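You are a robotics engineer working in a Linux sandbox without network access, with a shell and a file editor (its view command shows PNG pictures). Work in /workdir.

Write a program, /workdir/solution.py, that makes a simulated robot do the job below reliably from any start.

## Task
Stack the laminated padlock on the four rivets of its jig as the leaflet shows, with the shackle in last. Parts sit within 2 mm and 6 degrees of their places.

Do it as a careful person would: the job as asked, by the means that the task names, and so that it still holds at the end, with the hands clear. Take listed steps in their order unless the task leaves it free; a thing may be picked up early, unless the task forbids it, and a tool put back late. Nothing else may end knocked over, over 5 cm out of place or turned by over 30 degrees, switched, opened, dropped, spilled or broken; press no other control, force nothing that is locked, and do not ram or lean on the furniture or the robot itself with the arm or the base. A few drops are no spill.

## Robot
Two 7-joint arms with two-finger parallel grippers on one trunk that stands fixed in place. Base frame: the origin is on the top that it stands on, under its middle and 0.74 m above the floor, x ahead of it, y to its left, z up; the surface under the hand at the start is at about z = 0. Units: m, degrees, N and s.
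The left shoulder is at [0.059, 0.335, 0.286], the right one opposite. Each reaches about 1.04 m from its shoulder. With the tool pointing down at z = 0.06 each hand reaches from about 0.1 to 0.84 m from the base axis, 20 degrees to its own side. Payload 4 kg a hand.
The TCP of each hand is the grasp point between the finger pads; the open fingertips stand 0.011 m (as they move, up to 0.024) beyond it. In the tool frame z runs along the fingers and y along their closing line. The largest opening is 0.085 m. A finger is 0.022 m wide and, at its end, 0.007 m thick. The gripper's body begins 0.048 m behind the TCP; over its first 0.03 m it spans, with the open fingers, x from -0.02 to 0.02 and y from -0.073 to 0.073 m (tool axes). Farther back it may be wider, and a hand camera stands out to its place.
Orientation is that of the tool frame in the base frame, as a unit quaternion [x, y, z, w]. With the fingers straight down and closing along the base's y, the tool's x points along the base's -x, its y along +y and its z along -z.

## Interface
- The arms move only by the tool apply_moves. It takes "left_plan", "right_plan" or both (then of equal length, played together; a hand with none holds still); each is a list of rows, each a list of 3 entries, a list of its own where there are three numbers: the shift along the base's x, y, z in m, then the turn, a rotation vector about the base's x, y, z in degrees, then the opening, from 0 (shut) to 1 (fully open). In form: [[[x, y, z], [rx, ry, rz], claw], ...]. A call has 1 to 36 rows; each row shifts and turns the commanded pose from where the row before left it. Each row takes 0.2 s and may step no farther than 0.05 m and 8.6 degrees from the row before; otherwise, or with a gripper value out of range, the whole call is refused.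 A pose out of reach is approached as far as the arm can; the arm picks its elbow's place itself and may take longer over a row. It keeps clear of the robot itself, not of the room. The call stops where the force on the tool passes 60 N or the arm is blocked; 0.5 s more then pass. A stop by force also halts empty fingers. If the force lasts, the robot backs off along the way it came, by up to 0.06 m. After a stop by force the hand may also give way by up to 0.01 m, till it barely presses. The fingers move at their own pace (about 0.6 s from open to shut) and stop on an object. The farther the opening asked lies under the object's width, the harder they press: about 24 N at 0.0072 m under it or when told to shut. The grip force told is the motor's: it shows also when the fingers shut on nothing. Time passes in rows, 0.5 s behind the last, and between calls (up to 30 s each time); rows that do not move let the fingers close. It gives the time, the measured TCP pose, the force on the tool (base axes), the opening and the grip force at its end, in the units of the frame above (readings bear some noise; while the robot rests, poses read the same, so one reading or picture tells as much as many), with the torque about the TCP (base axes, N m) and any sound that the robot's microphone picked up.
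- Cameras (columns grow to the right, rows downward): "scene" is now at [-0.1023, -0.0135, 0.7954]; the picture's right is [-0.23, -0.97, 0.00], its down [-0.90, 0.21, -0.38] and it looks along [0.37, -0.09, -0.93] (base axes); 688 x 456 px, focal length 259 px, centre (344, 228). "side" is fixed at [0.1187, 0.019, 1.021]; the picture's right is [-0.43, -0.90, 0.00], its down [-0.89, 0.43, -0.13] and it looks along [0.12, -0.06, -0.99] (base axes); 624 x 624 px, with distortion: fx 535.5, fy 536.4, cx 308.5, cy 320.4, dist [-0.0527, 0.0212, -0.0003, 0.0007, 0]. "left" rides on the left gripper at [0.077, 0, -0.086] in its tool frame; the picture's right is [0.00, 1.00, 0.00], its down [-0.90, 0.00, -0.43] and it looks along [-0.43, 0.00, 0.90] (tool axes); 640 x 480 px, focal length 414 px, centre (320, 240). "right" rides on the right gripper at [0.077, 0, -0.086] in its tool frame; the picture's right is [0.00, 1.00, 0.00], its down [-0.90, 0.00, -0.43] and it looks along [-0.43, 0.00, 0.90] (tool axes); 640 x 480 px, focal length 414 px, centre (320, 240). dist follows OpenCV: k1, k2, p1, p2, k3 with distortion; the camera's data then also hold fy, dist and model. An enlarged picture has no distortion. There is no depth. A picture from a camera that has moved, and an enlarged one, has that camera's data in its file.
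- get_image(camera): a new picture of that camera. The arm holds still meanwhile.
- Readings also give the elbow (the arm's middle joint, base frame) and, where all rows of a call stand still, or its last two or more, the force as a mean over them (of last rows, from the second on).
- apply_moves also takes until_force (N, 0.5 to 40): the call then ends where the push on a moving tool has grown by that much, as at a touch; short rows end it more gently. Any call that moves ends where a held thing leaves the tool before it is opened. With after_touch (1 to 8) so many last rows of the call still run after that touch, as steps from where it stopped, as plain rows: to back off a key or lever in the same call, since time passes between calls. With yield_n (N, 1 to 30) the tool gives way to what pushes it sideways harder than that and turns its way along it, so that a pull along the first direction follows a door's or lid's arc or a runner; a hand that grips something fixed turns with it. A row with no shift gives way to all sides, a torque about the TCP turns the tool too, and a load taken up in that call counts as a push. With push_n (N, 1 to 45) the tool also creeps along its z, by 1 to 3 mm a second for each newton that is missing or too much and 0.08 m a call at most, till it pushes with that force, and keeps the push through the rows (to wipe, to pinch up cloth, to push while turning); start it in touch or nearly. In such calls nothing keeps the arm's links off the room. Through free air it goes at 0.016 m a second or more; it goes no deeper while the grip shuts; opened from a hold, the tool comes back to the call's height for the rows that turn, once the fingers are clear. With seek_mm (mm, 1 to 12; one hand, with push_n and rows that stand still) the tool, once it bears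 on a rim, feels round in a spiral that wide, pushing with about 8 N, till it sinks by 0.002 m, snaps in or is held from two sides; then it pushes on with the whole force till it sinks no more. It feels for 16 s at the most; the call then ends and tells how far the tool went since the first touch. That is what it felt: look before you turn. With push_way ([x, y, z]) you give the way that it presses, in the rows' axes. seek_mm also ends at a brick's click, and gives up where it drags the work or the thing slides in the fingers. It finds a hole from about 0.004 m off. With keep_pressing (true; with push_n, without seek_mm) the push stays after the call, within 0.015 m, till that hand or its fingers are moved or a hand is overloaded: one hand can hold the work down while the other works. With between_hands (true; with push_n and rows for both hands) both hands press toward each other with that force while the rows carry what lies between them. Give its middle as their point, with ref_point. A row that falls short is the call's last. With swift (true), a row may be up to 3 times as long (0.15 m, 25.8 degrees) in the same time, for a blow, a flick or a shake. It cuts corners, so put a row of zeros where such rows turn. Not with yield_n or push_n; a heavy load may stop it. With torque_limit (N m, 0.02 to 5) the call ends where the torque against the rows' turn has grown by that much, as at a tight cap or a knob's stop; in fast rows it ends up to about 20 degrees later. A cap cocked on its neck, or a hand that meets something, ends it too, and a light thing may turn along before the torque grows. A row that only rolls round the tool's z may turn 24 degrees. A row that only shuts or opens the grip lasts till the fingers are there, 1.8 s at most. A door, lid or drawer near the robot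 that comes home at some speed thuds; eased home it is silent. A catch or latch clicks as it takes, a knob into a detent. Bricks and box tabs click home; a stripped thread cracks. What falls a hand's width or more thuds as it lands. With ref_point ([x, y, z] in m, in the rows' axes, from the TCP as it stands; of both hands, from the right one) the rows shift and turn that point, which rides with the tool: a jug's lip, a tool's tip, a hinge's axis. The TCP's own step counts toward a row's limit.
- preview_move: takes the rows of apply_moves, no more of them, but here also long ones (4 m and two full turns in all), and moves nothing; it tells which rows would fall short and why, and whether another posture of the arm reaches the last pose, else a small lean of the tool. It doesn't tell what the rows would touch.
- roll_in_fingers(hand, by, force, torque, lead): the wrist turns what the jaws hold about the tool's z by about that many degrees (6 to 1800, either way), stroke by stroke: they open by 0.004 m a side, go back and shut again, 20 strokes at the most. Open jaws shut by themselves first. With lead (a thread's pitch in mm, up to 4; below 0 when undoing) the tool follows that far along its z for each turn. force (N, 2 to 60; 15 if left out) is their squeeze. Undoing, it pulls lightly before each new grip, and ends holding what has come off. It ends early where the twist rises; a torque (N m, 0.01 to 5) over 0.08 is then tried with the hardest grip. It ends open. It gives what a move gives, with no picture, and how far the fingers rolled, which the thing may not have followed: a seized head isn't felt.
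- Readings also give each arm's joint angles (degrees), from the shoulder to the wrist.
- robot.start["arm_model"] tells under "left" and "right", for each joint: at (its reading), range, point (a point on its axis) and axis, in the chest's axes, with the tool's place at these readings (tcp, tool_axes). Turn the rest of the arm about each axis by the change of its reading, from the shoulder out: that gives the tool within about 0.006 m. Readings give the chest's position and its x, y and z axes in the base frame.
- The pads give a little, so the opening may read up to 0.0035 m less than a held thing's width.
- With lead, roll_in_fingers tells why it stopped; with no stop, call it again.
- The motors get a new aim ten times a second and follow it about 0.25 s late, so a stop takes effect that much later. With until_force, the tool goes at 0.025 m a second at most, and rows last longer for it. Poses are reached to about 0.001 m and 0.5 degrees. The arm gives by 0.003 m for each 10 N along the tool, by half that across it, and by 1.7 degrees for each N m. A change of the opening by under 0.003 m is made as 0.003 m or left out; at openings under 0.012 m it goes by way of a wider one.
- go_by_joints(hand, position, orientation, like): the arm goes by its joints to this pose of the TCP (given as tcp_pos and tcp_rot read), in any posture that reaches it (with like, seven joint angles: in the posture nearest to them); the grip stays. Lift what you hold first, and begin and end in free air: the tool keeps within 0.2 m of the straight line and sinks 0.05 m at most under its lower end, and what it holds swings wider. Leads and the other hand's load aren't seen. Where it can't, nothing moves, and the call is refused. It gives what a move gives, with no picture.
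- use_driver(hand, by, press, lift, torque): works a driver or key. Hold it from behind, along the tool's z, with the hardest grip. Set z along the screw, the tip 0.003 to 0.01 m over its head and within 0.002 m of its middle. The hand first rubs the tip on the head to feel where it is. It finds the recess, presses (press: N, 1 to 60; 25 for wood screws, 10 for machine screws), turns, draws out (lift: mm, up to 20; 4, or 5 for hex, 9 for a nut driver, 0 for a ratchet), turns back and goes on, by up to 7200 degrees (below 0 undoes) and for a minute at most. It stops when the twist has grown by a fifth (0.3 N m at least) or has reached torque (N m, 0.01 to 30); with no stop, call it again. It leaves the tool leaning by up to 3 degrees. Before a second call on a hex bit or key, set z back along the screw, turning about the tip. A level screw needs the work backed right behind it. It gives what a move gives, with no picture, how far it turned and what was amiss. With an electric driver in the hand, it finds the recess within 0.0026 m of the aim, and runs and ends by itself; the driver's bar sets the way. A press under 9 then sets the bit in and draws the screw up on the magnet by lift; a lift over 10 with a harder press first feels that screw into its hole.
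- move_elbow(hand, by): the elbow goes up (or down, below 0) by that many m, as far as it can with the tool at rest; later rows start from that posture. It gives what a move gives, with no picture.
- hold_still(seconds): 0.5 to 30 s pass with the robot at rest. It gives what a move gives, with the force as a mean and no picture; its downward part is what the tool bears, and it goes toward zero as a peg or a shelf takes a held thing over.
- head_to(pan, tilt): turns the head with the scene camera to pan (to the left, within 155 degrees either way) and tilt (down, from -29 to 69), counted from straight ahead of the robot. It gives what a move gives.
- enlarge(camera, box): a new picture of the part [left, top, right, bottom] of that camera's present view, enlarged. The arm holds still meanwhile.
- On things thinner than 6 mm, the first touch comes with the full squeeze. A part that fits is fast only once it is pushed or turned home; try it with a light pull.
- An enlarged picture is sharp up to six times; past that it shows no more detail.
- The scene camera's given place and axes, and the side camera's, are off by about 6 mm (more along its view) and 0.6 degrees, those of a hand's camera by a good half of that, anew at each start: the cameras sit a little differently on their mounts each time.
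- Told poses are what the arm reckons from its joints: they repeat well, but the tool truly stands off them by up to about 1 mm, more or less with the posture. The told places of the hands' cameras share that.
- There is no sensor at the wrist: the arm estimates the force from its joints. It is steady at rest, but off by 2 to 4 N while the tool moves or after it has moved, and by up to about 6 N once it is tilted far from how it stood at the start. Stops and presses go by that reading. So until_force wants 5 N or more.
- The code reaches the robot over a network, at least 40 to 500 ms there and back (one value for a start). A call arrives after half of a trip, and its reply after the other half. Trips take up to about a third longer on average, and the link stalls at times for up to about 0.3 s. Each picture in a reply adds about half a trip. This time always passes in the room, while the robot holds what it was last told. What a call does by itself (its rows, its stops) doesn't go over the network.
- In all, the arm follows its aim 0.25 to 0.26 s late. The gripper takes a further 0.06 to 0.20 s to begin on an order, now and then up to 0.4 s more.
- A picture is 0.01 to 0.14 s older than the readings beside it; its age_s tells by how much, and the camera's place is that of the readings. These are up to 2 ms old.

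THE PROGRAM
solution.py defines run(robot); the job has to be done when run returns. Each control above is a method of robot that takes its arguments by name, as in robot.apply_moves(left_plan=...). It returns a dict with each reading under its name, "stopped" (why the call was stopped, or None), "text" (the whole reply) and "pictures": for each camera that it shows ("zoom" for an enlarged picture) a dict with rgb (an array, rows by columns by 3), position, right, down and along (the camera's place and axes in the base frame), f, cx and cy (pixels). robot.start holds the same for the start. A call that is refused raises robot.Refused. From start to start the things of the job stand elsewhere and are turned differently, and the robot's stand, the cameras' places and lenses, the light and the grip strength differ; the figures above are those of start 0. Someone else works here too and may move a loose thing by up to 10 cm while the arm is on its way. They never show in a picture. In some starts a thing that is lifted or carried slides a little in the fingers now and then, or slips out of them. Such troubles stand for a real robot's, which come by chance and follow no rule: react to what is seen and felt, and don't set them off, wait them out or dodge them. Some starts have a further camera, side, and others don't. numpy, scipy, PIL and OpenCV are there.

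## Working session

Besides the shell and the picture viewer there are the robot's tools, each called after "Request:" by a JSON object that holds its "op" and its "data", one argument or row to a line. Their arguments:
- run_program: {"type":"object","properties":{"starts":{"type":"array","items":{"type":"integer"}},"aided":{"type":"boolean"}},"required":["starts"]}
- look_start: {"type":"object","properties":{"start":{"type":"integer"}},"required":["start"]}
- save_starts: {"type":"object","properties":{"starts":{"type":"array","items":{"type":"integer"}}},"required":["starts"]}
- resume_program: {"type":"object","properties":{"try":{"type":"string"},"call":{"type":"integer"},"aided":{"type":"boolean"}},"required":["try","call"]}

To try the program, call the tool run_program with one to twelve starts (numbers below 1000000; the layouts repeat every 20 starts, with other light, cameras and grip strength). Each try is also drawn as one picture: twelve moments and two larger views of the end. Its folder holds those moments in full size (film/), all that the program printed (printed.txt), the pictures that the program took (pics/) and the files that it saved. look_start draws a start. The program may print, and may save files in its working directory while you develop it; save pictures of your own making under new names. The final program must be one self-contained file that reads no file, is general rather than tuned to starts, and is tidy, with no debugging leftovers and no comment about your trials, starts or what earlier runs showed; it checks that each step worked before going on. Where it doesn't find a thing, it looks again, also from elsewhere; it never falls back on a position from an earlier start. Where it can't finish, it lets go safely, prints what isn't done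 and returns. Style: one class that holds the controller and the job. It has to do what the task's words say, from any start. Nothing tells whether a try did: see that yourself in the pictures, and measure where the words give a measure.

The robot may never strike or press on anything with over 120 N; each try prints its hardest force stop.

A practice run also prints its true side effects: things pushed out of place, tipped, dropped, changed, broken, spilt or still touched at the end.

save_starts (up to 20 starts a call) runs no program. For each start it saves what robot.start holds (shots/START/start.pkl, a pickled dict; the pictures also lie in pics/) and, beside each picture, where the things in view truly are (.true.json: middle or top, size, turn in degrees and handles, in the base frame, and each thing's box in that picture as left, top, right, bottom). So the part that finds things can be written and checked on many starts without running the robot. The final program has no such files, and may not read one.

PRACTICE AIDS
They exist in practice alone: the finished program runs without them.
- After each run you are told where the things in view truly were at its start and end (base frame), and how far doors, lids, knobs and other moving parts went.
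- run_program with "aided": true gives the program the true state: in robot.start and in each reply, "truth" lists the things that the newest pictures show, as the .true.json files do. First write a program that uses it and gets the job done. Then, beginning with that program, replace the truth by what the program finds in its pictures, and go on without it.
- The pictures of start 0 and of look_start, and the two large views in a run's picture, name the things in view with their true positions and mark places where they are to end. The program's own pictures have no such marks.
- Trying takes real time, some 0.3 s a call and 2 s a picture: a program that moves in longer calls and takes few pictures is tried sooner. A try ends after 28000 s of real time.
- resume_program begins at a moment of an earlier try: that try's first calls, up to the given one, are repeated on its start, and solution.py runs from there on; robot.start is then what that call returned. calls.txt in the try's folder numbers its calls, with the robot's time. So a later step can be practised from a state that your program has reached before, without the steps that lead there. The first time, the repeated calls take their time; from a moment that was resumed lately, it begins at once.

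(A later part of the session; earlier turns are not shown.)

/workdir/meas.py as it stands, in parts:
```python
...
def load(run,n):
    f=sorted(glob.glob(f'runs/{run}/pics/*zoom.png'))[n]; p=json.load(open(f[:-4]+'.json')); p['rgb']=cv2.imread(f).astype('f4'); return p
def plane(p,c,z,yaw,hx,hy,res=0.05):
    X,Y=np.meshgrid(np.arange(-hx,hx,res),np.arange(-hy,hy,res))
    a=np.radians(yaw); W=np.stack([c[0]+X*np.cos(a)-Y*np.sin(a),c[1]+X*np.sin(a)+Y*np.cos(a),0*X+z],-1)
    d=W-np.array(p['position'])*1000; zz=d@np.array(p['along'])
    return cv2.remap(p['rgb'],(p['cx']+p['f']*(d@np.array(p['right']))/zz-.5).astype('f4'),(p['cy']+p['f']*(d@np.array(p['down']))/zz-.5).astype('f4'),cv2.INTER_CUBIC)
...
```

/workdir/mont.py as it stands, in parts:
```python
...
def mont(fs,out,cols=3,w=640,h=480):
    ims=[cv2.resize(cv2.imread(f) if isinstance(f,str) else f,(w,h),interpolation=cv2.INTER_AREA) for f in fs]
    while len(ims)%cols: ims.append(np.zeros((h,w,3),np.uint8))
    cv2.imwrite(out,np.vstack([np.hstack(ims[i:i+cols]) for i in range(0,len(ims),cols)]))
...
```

```bash
cd /workdir; cat > src/v0.py <<'EOF'
"""development copy of the edge-fitting engine (mm, degrees)"""
from collections import namedtuple
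import cv2, numpy as np
from scipy.spatial.transform import Rotation
inv=np.linalg.inv
def shift(x=0.,y=0.,z=0.):
    T=np.eye(4); T[:3,3]=x,y,z; return T
def turn(axis,deg):
    T=np.eye(4); T[:3,:3]=Rotation.from_euler(axis,deg,degrees=True).as_matrix(); return T
def carry(T,P): return P@T[:3,:3].T+T[:3,3]
def nudge(T,d):
    N=T.copy(); N[:3,:3]=Rotation.from_rotvec(d[3:],degrees=True).as_matrix()@T[:3,:3]; N[:3,3]+=d[:3]; return N
def gap(A,B):
    return np.r_[A[:3,3]-B[:3,3],Rotation.from_matrix(A[:3,:3]@B[:3,:3].T).as_rotvec(degrees=True)]
def unit(v): return v/np.linalg.norm(v,axis=-1,keepdims=True)
Prism=namedtuple('Prism','x y hx hy r z0 z1 c0 c1 holes',defaults=(0,0,()))
Bow=namedtuple('Bow','span r z')
def rod(x,y,r,z0,z1,c0=0,c1=0): return Prism(x,y,r,r,r,z0,z1,c0,c1)
def plan_distance(s,P):
    qx=np.abs(P[...,0]-s.x)-s.hx+s.r; qy=np.abs(P[...,1]-s.y)-s.hy+s.r
    return np.hypot(np.maximum(qx,0),np.maximum(qy,0))+np.minimum(np.maximum(qx,qy),0)-s.r
def distance(shape,P):
    best=np.full(P.shape[:-1],1e3)
    for s in shape:
        if isinstance(s,Bow):
            dz=P[...,2]-s.z
            d=np.sqrt((np.hypot(P[...,0],np.maximum(dz,0))-s.span)**2+P[...,1]**2+np.minimum(dz,0)**2)-s.r
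        else:
            a=plan_distance(s,P)
            for h in s.holes: a=np.maximum(a,-plan_distance(h,P))
            b=np.maximum(s.z0-P[...,2],P[...,2]-s.z1)
            d=np.hypot(np.maximum(a,0),np.maximum(b,0))+np.minimum(np.maximum(a,b),0)
        best=np.minimum(best,d)
    return best
def outline(s,step):
    ax,ay=s.hx-s.r,s.hy-s.r; P=[];N=[]
    n=max(int(s.r*1.57/step),5 if ax+ay==0 else 2)
    for k,(sx,sy) in enumerate(((1,1),(-1,1),(-1,-1),(1,-1))):
        a=(k+(np.arange(n)+.5)/n)*np.pi/2; nn=np.c_[np.cos(a),np.sin(a)]
        P.append([sx*ax,sy*ay]+s.r*nn); N.append(nn)
        half=ay if k%2==0 else ax; m=int(2*half/step)
        if m:
            nn=np.array([np.cos(k*np.pi/2),np.sin(k*np.pi/2)]); t=((np.arange(m)+.5)/m*2-1)*half
            P.append(nn*[s.hx,s.hy]+np.outer(t,[-nn[1],nn[0]])); N.append(np.tile(nn,(m,1)))
    return np.vstack(P)+[s.x,s.y],np.vstack(N)
def edges(shape,eye,step=1.2):
    P=[];T=[]
    for s in shape:
        if isinstance(s,Bow):
            a=np.linspace(0,np.pi,int(np.pi*s.span/step)); C=np.c_[s.span*np.cos(a),0*a,s.z+s.span*np.sin(a)]
            t=np.c_[-np.sin(a),0*a,np.cos(a)]; n=unit(np.cross(t,eye-C))
            P+=[C+s.r*n,C-s.r*n]; T+=[t,t]; continue
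        for o,side in [(s,1)]+[(h,-1) for h in s.holes]:
            q,n=outline(o,step); n=n*side; out=((eye[:2]-q)*n).sum(1)
            for z,c,up in ((o.z1,o.c1,1),(o.z0,o.c0,-1)):
                if c is None: continue
                rise=(eye[2]-z)*up; wall=out>0; cap=rise>0; bevel=out+rise>0
                inset=np.where(wall&cap,.5,np.where(wall,1.*bevel,1.*~bevel))*c
                keep=wall|cap
                P.append(np.c_[q-n*inset[:,None],z-up*(c-inset)][keep]); T.append(np.c_[-n[:,1],n[:,0],0*out][keep])
        if s.z1-s.z0>6 and s.hx==s.r:
            e=eye[:2]-[s.x,s.y]; far=np.linalg.norm(e)
            if far>1.5*s.r:
                z=np.arange(s.z0+(s.c0 or 0)+.8,s.z1-(s.c1 or 0)-.4,step)
                for sign in (1,-1):
                    a=np.arctan2(e[1],e[0])+sign*np.arccos(s.r/far)
                    P.append(np.c_[0*z+s.x+s.r*np.cos(a),0*z+s.y+s.r*np.sin(a),z]); T.append(np.tile([0,0,1.],(len(z),1)))
    return np.vstack(P),np.vstack(T)
MARCH=np.r_[0.7,1.4,np.arange(2.2,12,1.2),np.arange(13,75,2.5)]
def hidden(P,eye,shape,margin):
    return (distance(shape,P[:,None]+unit(eye-P)[:,None]*MARCH[:,None])<margin).any(1)
def project(pic,P):
    Q=carry(inv(pic['pose']),P); return pic['f']*Q[...,:2]/Q[...,2:]+pic['centre']
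def seen_edges(pic,shape,T,screens=()):
    eye=carry(inv(T),pic['pose'][:3,3]); P,t=edges(shape,eye); ok=~hidden(P,eye,shape,-.45)
    W=carry(T,P)
    for sh,S in screens: ok&=~hidden(carry(inv(S),W),carry(inv(S),pic['pose'][:3,3]),sh,.6)
    return P[ok],t[ok]
def slopes(pic,blur):
    key=round(blur*2)/2
    if key not in pic:
        g=cv2.GaussianBlur(pic['rgb'].astype('f4'),(0,0),key); gy,gx=np.gradient(g,axis=(0,1))
        J=np.dstack([(gx*gx).sum(2),(gx*gy).sum(2),(gy*gy).sum(2)])
        pic[key]=J/(np.median(J[...,0]+J[...,2])+0.02)
    return pic[key]
def strength(J,uv,n):
    j=cv2.remap(J,uv[...,0].astype('f4'),uv[...,1].astype('f4'),cv2.INTER_LINEAR)
    a,b=n[:,0,None],n[:,1,None]
    across=j[...,0]*a*a+2*j[...,1]*a*b+j[...,2]*b*b
    return np.sqrt(np.maximum(across,0))-.7*np.sqrt(np.maximum(j[...,0]+j[...,2]-across,0))
def normals(pic,T,P,t):
    uv=project(pic,carry(T,P)); d=unit(project(pic,carry(T,P+.1*t))-uv); return uv,np.c_[-d[:,1],d[:,0]]
def scale(pic,T): return pic['f']/np.linalg.norm(T[:3,3]-pic['pose'][:3,3])
def match(pic,T,P,t,reach):
    k=scale(pic,T); uv,n=normals(pic,T,P,t); J=slopes(pic,max(1.,k*min(.2,reach/3)))
    s=np.linspace(-1,1,25)*(reach*k+1.5); r=strength(J,uv[:,None]+n[:,None]*s[:,None],n)
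    peak=(r[:,1:-1]>=r[:,:-2])&(r[:,1:-1]>r[:,2:])
    merit=peak*np.sqrt(np.maximum(r[:,1:-1],0))*np.exp(-1.5*(s[1:-1]/s[-1])**2)
    i=merit.argmax(1)+1; row=np.arange(len(i)); a,b,c=r[row,i-1],r[row,i],r[row,i+1]
    off=s[i]+(s[1]-s[0])*np.clip(.5*(a-c)/np.minimum(a-2*b+c,-1e-6),-.5,.5)
    w=np.clip((b-1)/3,0,1)*(merit.max(1)>0)
    inside=(uv>3).all(1)&(uv<np.array(pic['rgb'].shape[1::-1])-4).all(1)
    return uv,n,off/k,w*inside,inside
def fit(pic,shape,T,sigma,screens=(),prior=None,reaches=(2,1.4,1,.7,.7,.5,.5)):
    prior=T if prior is None else prior; sigma=np.array(sigma,float)
    for i,reach in enumerate(reaches):
        if i in (0,3): P,t=seen_edges(pic,shape,T,screens)
        uv,n,off,w,inside=match(pic,T,P,t,reach); k=scale(pic,T)
        A=np.stack([((project(pic,carry(nudge(T,.01*e),P))-uv)*n).sum(1)/(.01*k) for e in np.eye(6)],1)
        d=np.zeros(6)
        for _ in range(4):
            W=w/(1+((off-A@d)/(.3*reach))**2)**2/.4**2
            H=A.T@(A*W[:,None])+np.diag(sigma**-2.)
            d=np.linalg.solve(H,A.T@(W*off)+gap(prior,T)/sigma**2)
        T=nudge(T,d)
    res=off-A@d
    score=(w*np.exp(-(res/.35)**2)).sum()/max(inside.sum(),1)
    return T,score,dict(P=P,t=t,uv=uv,n=n,off=off,w=w,H=H,k=k,res=res)
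def search(pic,shape,guesses,reach,screens=(),keep=3):
    out=[]
    for T in guesses:
        P,t=seen_edges(pic,shape,T,screens); P,t=P[::2],t[::2]; uv,n=normals(pic,T,P,t); k=scale(pic,T)
        g=np.arange(-reach,reach+.01,.6); D=np.stack(np.meshgrid(g,g),-1).reshape(-1,2)
        r=np.maximum(strength(slopes(pic,max(1.,.45*k)),uv[:,None]+D*k,n),0); s=(r/(r+4)).mean(0)
        i=s.argmax(); N=T.copy(); N[:3,3]+=pic['pose'][:3,:2]@D[i]; out.append((s[i],N))
    return [T for s,T in sorted(out,key=lambda o:-o[0])[:keep]]
def draw(pic,info,img=None):
    img=np.ascontiguousarray(pic['rgb'][:,:,::-1]) if img is None else img
    for u,w,r in zip(info['uv'],info['w'],info['res']):
        cv2.circle(img,tuple(np.round(u*16).astype(int).tolist()),14,(0,255,0) if w>.3 and abs(r)<.3 else (0,0,255),-1,cv2.LINE_AA,4)
    return img
D0=dict(px=26.5,py=11.5,pr=2.,pc=1.,ph=68.,jx=55.,jy=38.,jr=2.5,jc=1.,jz=16.,r=6.,c=.4,hr=2.5,hc=.4,cr=8.5,br=7.,bc=.8,bhc=.8,bhr=2.4,bcr=8.4,wx=24.6,wy=6.4,wr=1.,sx=19.,shr=5.4,
 corer=8.,corec=.6,corez=27.,stub=2.5,stubc=.9,barx=13.5,bary=5.5,barr=2.,barc=.7,barh=2.9,barhc=.7,sr=4.8,sz=49.2,sc=1.2,sspan=19.)
def shapes(D):
    g=type('g',(),D); R4=[(sx*g.px,sy*g.py) for sx in (1,-1) for sy in (1,-1)]
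    def plate(*holes): return [Prism(0,0,32,17,g.r,0,4,g.c,g.c,tuple(rod(x,y,g.hr,0,4,g.hc,g.hc) for x,y in R4)+holes)]
    return dict(jig=[Prism(0,0,g.jx,g.jy,g.jr,0,g.jz,None,g.jc)]+[rod(x,y,g.pr,g.jz,g.ph,None,g.pc) for x,y in R4],
     blue=[Prism(0,0,35,20,g.br,0,7,g.bc,g.bc,tuple(rod(x,y,g.bhr,0,7,g.bhc,g.bhc) for x,y in R4)+(rod(0,0,g.bcr,0,7,g.bhc,g.bhc),))],
     silver=plate(rod(0,0,g.cr,0,4,g.hc,g.hc)),black=plate(Prism(0,0,g.wx,g.wy,g.wr,0,4,g.hc,g.hc)),
     gold=plate(*[rod(s*g.sx,0,g.shr,0,4,g.hc,g.hc) for s in (1,-1)]),
     brass=[rod(0,0,g.corer,0,g.corez,g.corec,g.corec),rod(0,0,g.stub,g.corez,34,None,g.stubc)],
     red=[Prism(0,0,g.barx,g.bary,g.barr,0,12,g.barc,g.barc,(rod(0,0,g.barh,0,12,g.barhc,g.barhc),))],
     loose=[rod(s*g.sspan,0,g.sr,0,g.sz,g.sc,None) for s in (1,-1)]+[Bow(g.sspan,g.sr,g.sz)])
def tip(w): return 10.8+np.sqrt(57**2-(w/2-5)**2)-43
def fingers(w):
    z=tip(w); return [Prism(0,s*(w/2+3.5),11,3.5,.5,z-38,z) for s in (1,-1)]+[Prism(0,s*(w/2+10.5),8,4,.5,z-45,z-6.5) for s in (1,-1)]+[Prism(0,s*(w/2+20),16,20,1,z-70,z-39) for s in (1,-1)]
MOUNT=shift(76.8,0,-85.9)@turn('y',-25.53)@turn('z',90)
def loadpic(f):
    import pickle
    p=pickle.load(open(f[:-4]+'.pkl','rb')); C=np.eye(4); C[:3,:3]=np.c_[p['right'],p['down'],p['along']]; C[:3,:3]=Rotation.from_matrix(C[:3,:3]).as_matrix(); C[:3,3]=np.array(p['position'])*1000
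    return dict(rgb=cv2.imread(f)[:,:,::-1],pose=C,told=C.copy(),tool=C@inv(MOUNT),f=p['f'],f0=p['f'],centre=np.array([p['cx'],p['cy']])-.5,opening=p['opening']*1000,truth=p['truth'],hand=p['hand'])
EOF
cat > t1.py <<'EOF'
import sys,glob,time; sys.path.insert(0,'src')
from v0 import *; import mont
np.set_printoptions(precision=2,suppress=True,linewidth=200)
S=shapes(D0); ims=[]
HH=dict(blue=-2,silver=-2,black=-2,gold=-2,brass=20,red=6,loose=36)
for f in sorted(glob.glob('runs/009_start6/0*.png')):
    n,name,*st=f.split('/')[-1][:-4].split('_')
    if not st or st[0] not in('lift','overz','over'): continue
    p=loadpic(f); w=p['opening']; p['pose']=MOUNT.copy()
    T=shift(z=tip(w)+HH[name])@turn('y',180)@turn('z',0 if name=='red' else 90)
    scr=[(fingers(w),np.eye(4))]; t0=time.time()
    G=search(p,S[name],[T,shift(z=4)@T,shift(z=-4)@T],7,scr,1)[0]
    F,sc,info=fit(p,S[name],G,[10,10,10,5,5,5],scr)
    print(n,name,st[0],p['hand'],gap(F,T),round(sc,2),np.sqrt(np.diag(inv(info['H']))),len(info['P']),round(time.time()-t0,2))
    if st[0]=='overz' and n in('005','026','047','054','061','089','096','082'): ims.append(draw(p,info))
mont.mont(ims[:6] if 0 else [ims[i] for i in (0,1,2,4,5,7)],'pics/m.png',3,640,480)
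EOF
python3 t1.py
```

```text
003 blue lift right [-0.95 -2.58 -0.35  0.58 -2.32 -0.01] 0.59 [0.19 0.07 0.21 0.39 0.24 0.32] 368 0.11
004 blue over right [-1.21 -2.67 -0.02  0.45 -2.58 -0.11] 0.55 [0.24 0.08 0.27 0.43 0.29 0.36] 368 0.08
005 blue overz right [-1.02 -2.56 -0.27  0.52 -2.42 -0.07] 0.59 [0.19 0.07 0.21 0.37 0.24 0.3 ] 368 0.09
010 silver lift right [ 0.33 -2.31 -0.72 -0.03 -1.99  0.2 ] 0.72 [0.18 0.07 0.23 0.43 0.29 0.33] 365 0.09
011 silver over right [ 0.37 -2.3  -0.72  0.08 -2.08  0.15] 0.69 [0.2  0.06 0.25 0.46 0.28 0.35] 364 0.09
012 silver overz right [ 0.37 -2.3  -0.74  0.05 -1.97  0.2 ] 0.74 [0.18 0.07 0.23 0.43 0.28 0.32] 364 0.09
017 silver lift right [-0.9  -2.3  -1.18  0.28 -1.75  0.27] 0.71 [0.2  0.07 0.25 0.45 0.29 0.35] 364 0.09
018 silver over right [-0.96 -2.27 -1.07  0.17 -1.86  0.14] 0.67 [0.2  0.07 0.25 0.47 0.28 0.36] 364 0.09
019 silver overz right [-1.   -2.27 -1.06  0.39 -1.72  0.42] 0.72 [0.21 0.07 0.26 0.43 0.29 0.33] 364 0.08
024 silver lift right [-0.33 -2.34 -1.55  0.33 -1.41  0.2 ] 0.69 [0.18 0.06 0.22 0.43 0.27 0.33] 365 0.09
025 silver over right [-0.6  -2.23 -1.11  0.16 -1.78  0.13] 0.66 [0.23 0.08 0.28 0.47 0.3  0.36] 365 0.09
026 silver overz right [-0.38 -2.32 -1.48  0.44 -1.43  0.29] 0.72 [0.18 0.07 0.23 0.43 0.27 0.32] 365 0.09
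031 silver lift right [-1.16 -2.28 -1.04  0.52 -1.9   0.35] 0.72 [0.2  0.07 0.24 0.43 0.29 0.33] 364 0.09
032 silver over right [-0.88 -2.3  -1.32  0.95 -2.01  0.52] 0.65 [0.19 0.07 0.24 0.46 0.29 0.35] 364 0.09
033 silver overz right [-1.15 -2.28 -1.03  0.52 -1.96  0.33] 0.72 [0.2  0.07 0.25 0.43 0.29 0.34] 364 0.09
038 silver lift right [-0.19 -2.34 -1.61 -0.16 -1.77  0.33] 0.71 [0.18 0.07 0.23 0.44 0.28 0.33] 365 0.09
039 silver over right [-0.12 -2.35 -1.62 -0.29 -1.98  0.27] 0.66 [0.19 0.07 0.23 0.46 0.29 0.35] 364 0.09
040 silver overz right [-0.23 -2.28 -1.53  0.1  -1.83  0.52] 0.72 [0.21 0.07 0.25 0.45 0.29 0.34] 364 0.09
045 brass lift right [ 0.41 -1.91 -2.05 -1.08  1.1   0.01] 0.77 [0.44 0.11 0.79 0.32 0.52 5.  ] 97 0.06
046 brass over right [-1.19 -2.13  0.89 -0.83  1.87 -0.01] 0.71 [0.58 0.16 1.11 0.41 0.74 4.99] 97 0.06
047 brass overz right [ 1.07 -1.96 -3.79 -0.83 -1.52  0.18] 0.79 [0.44 0.13 0.76 0.35 0.5  4.98] 98 0.06
052 black lift right [-0.26 -2.55 -1.4  -0.39 -0.52 -0.23] 0.63 [0.17 0.07 0.22 0.5  0.3  0.38] 461 0.09
053 black over right [ 0.04 -2.44 -1.82  0.16  0.42  0.12] 0.66 [0.2  0.08 0.25 0.51 0.29 0.39] 461 0.09
054 black overz right [-0.53 -2.4  -0.82 -0.42 -1.76 -0.27] 0.59 [0.19 0.08 0.24 0.57 0.28 0.44] 461 0.09
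059 red lift right [ 1.08 -2.32 -1.06 -2.19  1.53  0.36] 0.76 [0.79 0.13 1.05 0.78 1.   0.57] 78 0.06
060 red over right [ 0.6  -2.81 -0.29  0.19  1.64  0.62] 0.63 [1.12 0.16 1.42 0.95 1.14 0.91] 76 0.06
061 red overz right [ 1.05 -2.38 -1.01 -1.77  1.66  0.1 ] 0.73 [0.78 0.15 1.04 0.83 0.97 0.59] 77 0.06
066 black lift right [-0.26 -2.5  -0.84 -0.39 -0.39  0.08] 0.65 [0.18 0.07 0.23 0.52 0.31 0.4 ] 462 0.09
067 black over right [-0.47 -2.32 -0.25 -1.18 -1.73 -0.56] 0.56 [0.19 0.08 0.24 0.53 0.29 0.4 ] 461 0.1
068 black overz right [-0.35 -2.4  -0.47 -0.14 -1.41  0.25] 0.6 [0.18 0.07 0.23 0.5  0.27 0.38] 463 0.09
073 black lift left [-4.4  -5.24  2.18 -0.42 -0.41 -0.13] 0.63 [0.22 0.08 0.27 0.51 0.33 0.4 ] 431 0.1
074 black over left [-4.57 -5.09  2.75 -1.34 -1.55 -0.72] 0.56 [0.24 0.08 0.29 0.53 0.3  0.43] 432 0.1
075 black overz left [-4.21 -5.23  2.3  -0.32 -1.28 -0.08] 0.61 [0.22 0.08 0.27 0.57 0.28 0.45] 432 0.09
080 gold lift right [ 0.   -2.33 -1.18 -0.14 -0.75 -0.17] 0.71 [0.18 0.07 0.22 0.44 0.32 0.34] 382 0.09
081 gold over right [ 0.22 -2.32 -1.22  0.1  -1.3   0.08] 0.65 [0.18 0.08 0.23 0.49 0.27 0.38] 382 0.09
082 gold overz right [-0.03 -2.26 -0.98  0.15 -1.45  0.16] 0.7 [0.19 0.08 0.23 0.47 0.28 0.36] 382 0.09
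087 gold lift left [-3.86 -4.96  2.41  0.11 -1.8   0.13] 0.7 [0.24 0.08 0.29 0.5  0.31 0.41] 355 0.09
088 gold over left [-3.53 -5.04  2.02 -0.33 -1.8  -0.2 ] 0.64 [0.26 0.09 0.32 0.5  0.33 0.41] 355 0.09
089 gold overz left [-3.85 -4.99  2.41  0.09 -1.8   0.11] 0.71 [0.23 0.08 0.28 0.49 0.31 0.4 ] 355 0.09
094 loose lift right [ 0.55 -1.84 -0.59 -0.78 -0.46  1.18] 0.73 [0.19 0.08 0.23 0.13 0.26 0.37] 253 0.08
095 loose over right [ 0.64 -1.77 -1.04 -0.96 -0.74  0.94] 0.57 [0.22 0.1  0.3  0.16 0.26 0.38] 253 0.06
096 loose overz right [ 2.17 -2.9  -2.43  0.13 -0.84  2.93] 0.41 [0.28 0.13 0.33 0.18 0.37 0.45] 252 0.08
```

```bash
cd /workdir && ls && cat src/v0.py && cat t1.py
```

```text
aided0.py
base0.py
dump.py
explib.py
meas.py
mont.py
pics
rect0.py
runs
shots
solution.py
src
start0
t1.py
truth.py
"""development copy of the edge-fitting engine (mm, degrees)"""
from collections import namedtuple
import cv2, numpy as np
from scipy.spatial.transform import Rotation
inv=np.linalg.inv
def shift(x=0.,y=0.,z=0.):
    T=np.eye(4); T[:3,3]=x,y,z; return T
def turn(axis,deg):
    T=np.eye(4); T[:3,:3]=Rotation.from_euler(axis,deg,degrees=True).as_matrix(); return T
def carry(T,P): return P@T[:3,:3].T+T[:3,3]
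def nudge(T,d):
    N=T.copy(); N[:3,:3]=Rotation.from_rotvec(d[3:],degrees=True).as_matrix()@T[:3,:3]; N[:3,3]+=d[:3]; return N
def gap(A,B):
    return np.r_[A[:3,3]-B[:3,3],Rotation.from_matrix(A[:3,:3]@B[:3,:3].T).as_rotvec(degrees=True)]
def unit(v): return v/np.linalg.norm(v,axis=-1,keepdims=True)
Prism=namedtuple('Prism','x y hx hy r z0 z1 c0 c1 holes',defaults=(0,0,()))
Bow=namedtuple('Bow','span r z')
def rod(x,y,r,z0,z1,c0=0,c1=0): return Prism(x,y,r,r,r,z0,z1,c0,c1)
def plan_distance(s,P):
    qx=np.abs(P[...,0]-s.x)-s.hx+s.r; qy=np.abs(P[...,1]-s.y)-s.hy+s.r
    return np.hypot(np.maximum(qx,0),np.maximum(qy,0))+np.minimum(np.maximum(qx,qy),0)-s.r
def distance(shape,P):
    best=np.full(P.shape[:-1],1e3)
    for s in shape:
        if isinstance(s,Bow):
            dz=P[...,2]-s.z
            d=np.sqrt((np.hypot(P[...,0],np.maximum(dz,0))-s.span)**2+P[...,1]**2+np.minimum(dz,0)**2)-s.r
        else:
            a=plan_distance(s,P)
            for h in s.holes: a=np.maximum(a,-plan_distance(h,P))
            b=np.maximum(s.z0-P[...,2],P[...,2]-s.z1)
            d=np.hypot(np.maximum(a,0),np.maximum(b,0))+np.minimum(np.maximum(a,b),0)
        best=np.minimum(best,d)
    return best
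def outline(s,step):
    ax,ay=s.hx-s.r,s.hy-s.r; P=[];N=[]
    n=max(int(s.r*1.57/step),5 if ax+ay==0 else 2)
    for k,(sx,sy) in enumerate(((1,1),(-1,1),(-1,-1),(1,-1))):
        a=(k+(np.arange(n)+.5)/n)*np.pi/2; nn=np.c_[np.cos(a),np.sin(a)]
        P.append([sx*ax,sy*ay]+s.r*nn); N.append(nn)
        half=ay if k%2==0 else ax; m=int(2*half/step)
        if m:
            nn=np.array([np.cos(k*np.pi/2),np.sin(k*np.pi/2)]); t=((np.arange(m)+.5)/m*2-1)*half
            P.append(nn*[s.hx,s.hy]+np.outer(t,[-nn[1],nn[0]])); N.append(np.tile(nn,(m,1)))
    return np.vstack(P)+[s.x,s.y],np.vstack(N)
def edges(shape,eye,step=1.2):
    P=[];T=[]
    for s in shape:
        if isinstance(s,Bow):
            a=np.linspace(0,np.pi,int(np.pi*s.span/step)); C=np.c_[s.span*np.cos(a),0*a,s.z+s.span*np.sin(a)]
            t=np.c_[-np.sin(a),0*a,np.cos(a)]; n=unit(np.cross(t,eye-C))
            P+=[C+s.r*n,C-s.r*n]; T+=[t,t]; continue
        for o,side in [(s,1)]+[(h,-1) for h in s.holes]:
            q,n=outline(o,step); n=n*side; out=((eye[:2]-q)*n).sum(1)
            for z,c,up in ((o.z1,o.c1,1),(o.z0,o.c0,-1)):
                if c is None: continue
                rise=(eye[2]-z)*up; wall=out>0; cap=rise>0; bevel=out+rise>0
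                inset=np.where(wall&cap,.5,np.where(wall,1.*bevel,1.*~bevel))*c
                keep=wall|cap
                P.append(np.c_[q-n*inset[:,None],z-up*(c-inset)][keep]); T.append(np.c_[-n[:,1],n[:,0],0*out][keep])
        if s.z1-s.z0>6 and s.hx==s.r:
            e=eye[:2]-[s.x,s.y]; far=np.linalg.norm(e)
            if far>1.5*s.r:
                z=np.arange(s.z0+(s.c0 or 0)+.8,s.z1-(s.c1 or 0)-.4,step)
                for sign in (1,-1):
                    a=np.arctan2(e[1],e[0])+sign*np.arccos(s.r/far)
                    P.append(np.c_[0*z+s.x+s.r*np.cos(a),0*z+s.y+s.r*np.sin(a),z]); T.append(np.tile([0,0,1.],(len(z),1)))
    return np.vstack(P),np.vstack(T)
MARCH=np.r_[0.7,1.4,np.arange(2.2,12,1.2),np.arange(13,75,2.5)]
def hidden(P,eye,shape,margin):
    return (distance(shape,P[:,None]+unit(eye-P)[:,None]*MARCH[:,None])<margin).any(1)
def project(pic,P):
    Q=carry(inv(pic['pose']),P); return pic['f']*Q[...,:2]/Q[...,2:]+pic['centre']
def seen_edges(pic,shape,T,screens=()):
    eye=carry(inv(T),pic['pose'][:3,3]); P,t=edges(shape,eye); ok=~hidden(P,eye,shape,-.45)
    W=carry(T,P)
    for sh,S in screens: ok&=~hidden(carry(inv(S),W),carry(inv(S),pic['pose'][:3,3]),sh,.6)
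    return P[ok],t[ok]
def slopes(pic,blur):
    key=round(blur*2)/2
    if key not in pic:
        g=cv2.GaussianBlur(pic['rgb'].astype('f4'),(0,0),key); gy,gx=np.gradient(g,axis=(0,1))
        J=np.dstack([(gx*gx).sum(2),(gx*gy).sum(2),(gy*gy).sum(2)])
        pic[key]=J/(np.median(J[...,0]+J[...,2])+0.02)
    return pic[key]
def strength(J,uv,n):
    j=cv2.remap(J,uv[...,0].astype('f4'),uv[...,1].astype('f4'),cv2.INTER_LINEAR)
    a,b=n[:,0,None],n[:,1,None]
    across=j[...,0]*a*a+2*j[...,1]*a*b+j[...,2]*b*b
    return np.sqrt(np.maximum(across,0))-.7*np.sqrt(np.maximum(j[...,0]+j[...,2]-across,0))
def normals(pic,T,P,t):
    uv=project(pic,carry(T,P)); d=unit(project(pic,carry(T,P+.1*t))-uv); return uv,np.c_[-d[:,1],d[:,0]]
def scale(pic,T): return pic['f']/np.linalg.norm(T[:3,3]-pic['pose'][:3,3])
def match(pic,T,P,t,reach):
    k=scale(pic,T); uv,n=normals(pic,T,P,t); J=slopes(pic,max(1.,k*min(.2,reach/3)))
    s=np.linspace(-1,1,25)*(reach*k+1.5); r=strength(J,uv[:,None]+n[:,None]*s[:,None],n)
    peak=(r[:,1:-1]>=r[:,:-2])&(r[:,1:-1]>r[:,2:])
    merit=peak*np.sqrt(np.maximum(r[:,1:-1],0))*np.exp(-1.5*(s[1:-1]/s[-1])**2)
    i=merit.argmax(1)+1; row=np.arange(len(i)); a,b,c=r[row,i-1],r[row,i],r[row,i+1]
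    off=s[i]+(s[1]-s[0])*np.clip(.5*(a-c)/np.minimum(a-2*b+c,-1e-6),-.5,.5)
    w=np.clip((b-1)/3,0,1)*(merit.max(1)>0)
    inside=(uv>3).all(1)&(uv<np.array(pic['rgb'].shape[1::-1])-4).all(1)
    return uv,n,off/k,w*inside,inside
def fit(pic,shape,T,sigma,screens=(),prior=None,reaches=(2,1.4,1,.7,.7,.5,.5)):
    prior=T if prior is None else prior; sigma=np.array(sigma,float)
    for i,reach in enumerate(reaches):
        if i in (0,3): P,t=seen_edges(pic,shape,T,screens)
        uv,n,off,w,inside=match(pic,T,P,t,reach); k=scale(pic,T)
        A=np.stack([((project(pic,carry(nudge(T,.01*e),P))-uv)*n).sum(1)/(.01*k) for e in np.eye(6)],1)
        d=np.zeros(6)
        for _ in range(4):
            W=w/(1+((off-A@d)/(.3*reach))**2)**2/.4**2
            H=A.T@(A*W[:,None])+np.diag(sigma**-2.)
            d=np.linalg.solve(H,A.T@(W*off)+gap(prior,T)/sigma**2)
        T=nudge(T,d)
    res=off-A@d
    score=(w*np.exp(-(res/.35)**2)).sum()/max(inside.sum(),1)
    return T,score,dict(P=P,t=t,uv=uv,n=n,off=off,w=w,H=H,k=k,res=res)
def search(pic,shape,guesses,reach,screens=(),keep=3):
    out=[]
    for T in guesses:
        P,t=seen_edges(pic,shape,T,screens); P,t=P[::2],t[::2]; uv,n=normals(pic,T,P,t); k=scale(pic,T)
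        g=np.arange(-reach,reach+.01,.6); D=np.stack(np.meshgrid(g,g),-1).reshape(-1,2)
        r=np.maximum(strength(slopes(pic,max(1.,.45*k)),uv[:,None]+D*k,n),0); s=(r/(r+4)).mean(0)
        i=s.argmax(); N=T.copy(); N[:3,3]+=pic['pose'][:3,:2]@D[i]; out.append((s[i],N))
    return [T for s,T in sorted(out,key=lambda o:-o[0])[:keep]]
def draw(pic,info,img=None):
    img=np.ascontiguousarray(pic['rgb'][:,:,::-1]) if img is None else img
    for u,w,r in zip(info['uv'],info['w'],info['res']):
        cv2.circle(img,tuple(np.round(u*16).astype(int).tolist()),14,(0,255,0) if w>.3 and abs(r)<.3 else (0,0,255),-1,cv2.LINE_AA,4)
    return img
D0=dict(px=26.5,py=11.5,pr=2.,pc=1.,ph=68.,jx=55.,jy=38.,jr=2.5,jc=1.,jz=16.,r=6.,c=.4,hr=2.5,hc=.4,cr=8.5,br=7.,bc=.8,bhc=.8,bhr=2.4,bcr=8.4,wx=24.6,wy=6.4,wr=1.,sx=19.,shr=5.4,
 corer=8.,corec=.6,corez=27.,stub=2.5,stubc=.9,barx=13.5,bary=5.5,barr=2.,barc=.7,barh=2.9,barhc=.7,sr=4.8,sz=49.2,sc=1.2,sspan=19.)
def shapes(D):
    g=type('g',(),D); R4=[(sx*g.px,sy*g.py) for sx in (1,-1) for sy in (1,-1)]
    def plate(*holes): return [Prism(0,0,32,17,g.r,0,4,g.c,g.c,tuple(rod(x,y,g.hr,0,4,g.hc,g.hc) for x,y in R4)+holes)]
    return dict(jig=[Prism(0,0,g.jx,g.jy,g.jr,0,g.jz,None,g.jc)]+[rod(x,y,g.pr,g.jz,g.ph,None,g.pc) for x,y in R4],
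     blue=[Prism(0,0,35,20,g.br,0,7,g.bc,g.bc,tuple(rod(x,y,g.bhr,0,7,g.bhc,g.bhc) for x,y in R4)+(rod(0,0,g.bcr,0,7,g.bhc,g.bhc),))],
     silver=plate(rod(0,0,g.cr,0,4,g.hc,g.hc)),black=plate(Prism(0,0,g.wx,g.wy,g.wr,0,4,g.hc,g.hc)),
     gold=plate(*[rod(s*g.sx,0,g.shr,0,4,g.hc,g.hc) for s in (1,-1)]),
     brass=[rod(0,0,g.corer,0,g.corez,g.corec,g.corec),rod(0,0,g.stub,g.corez,34,None,g.stubc)],
     red=[Prism(0,0,g.barx,g.bary,g.barr,0,12,g.barc,g.barc,(rod(0,0,g.barh,0,12,g.barhc,g.barhc),))],
     loose=[rod(s*g.sspan,0,g.sr,0,g.sz,g.sc,None) for s in (1,-1)]+[Bow(g.sspan,g.sr,g.sz)])
def tip(w): return 10.8+np.sqrt(57**2-(w/2-5)**2)-43
def fingers(w):
    z=tip(w); return [Prism(0,s*(w/2+3.5),11,3.5,.5,z-38,z) for s in (1,-1)]+[Prism(0,s*(w/2+10.5),8,4,.5,z-45,z-6.5) for s in (1,-1)]+[Prism(0,s*(w/2+20),16,20,1,z-70,z-39) for s in (1,-1)]
MOUNT=shift(76.8,0,-85.9)@turn('y',-25.53)@turn('z',90)
def loadpic(f):
    import pickle
    p=pickle.load(open(f[:-4]+'.pkl','rb')); C=np.eye(4); C[:3,:3]=np.c_[p['right'],p['down'],p['along']]; C[:3,:3]=Rotation.from_matrix(C[:3,:3]).as_matrix(); C[:3,3]=np.array(p['position'])*1000
    return dict(rgb=cv2.imread(f)[:,:,::-1],pose=C,told=C.copy(),tool=C@inv(MOUNT),f=p['f'],f0=p['f'],centre=np.array([p['cx'],p['cy']])-.5,opening=p['opening']*1000,truth=p['truth'],hand=p['hand'])
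import sys,glob,time; sys.path.insert(0,'src')
from v0 import *; import mont
np.set_printoptions(precision=2,suppress=True,linewidth=200)
S=shapes(D0); ims=[]
HH=dict(blue=-2,silver=-2,black=-2,gold=-2,brass=20,red=6,loose=36)
for f in sorted(glob.glob('runs/009_start6/0*.png')):
    n,name,*st=f.split('/')[-1][:-4].split('_')
    if not st or st[0] not in('lift','overz','over'): continue
    p=loadpic(f); w=p['opening']; p['pose']=MOUNT.copy()
    T=shift(z=tip(w)+HH[name])@turn('y',180)@turn('z',0 if name=='red' else 90)
    scr=[(fingers(w),np.eye(4))]; t0=time.time()
    G=search(p,S[name],[T,shift(z=4)@T,shift(z=-4)@T],7,scr,1)[0]
    F,sc,info=fit(p,S[name],G,[10,10,10,5,5,5],scr)
    print(n,name,st[0],p['hand'],gap(F,T),round(sc,2),np.sqrt(np.diag(inv(info['H']))),len(info['P']),round(time.time()-t0,2))
    if st[0]=='overz' and n in('005','026','047','054','061','089','096','082'): ims.append(draw(p,info))
mont.mont(ims[:6] if 0 else [ims[i] for i in (0,1,2,4,5,7)],'pics/m.png',3,640,480)
```

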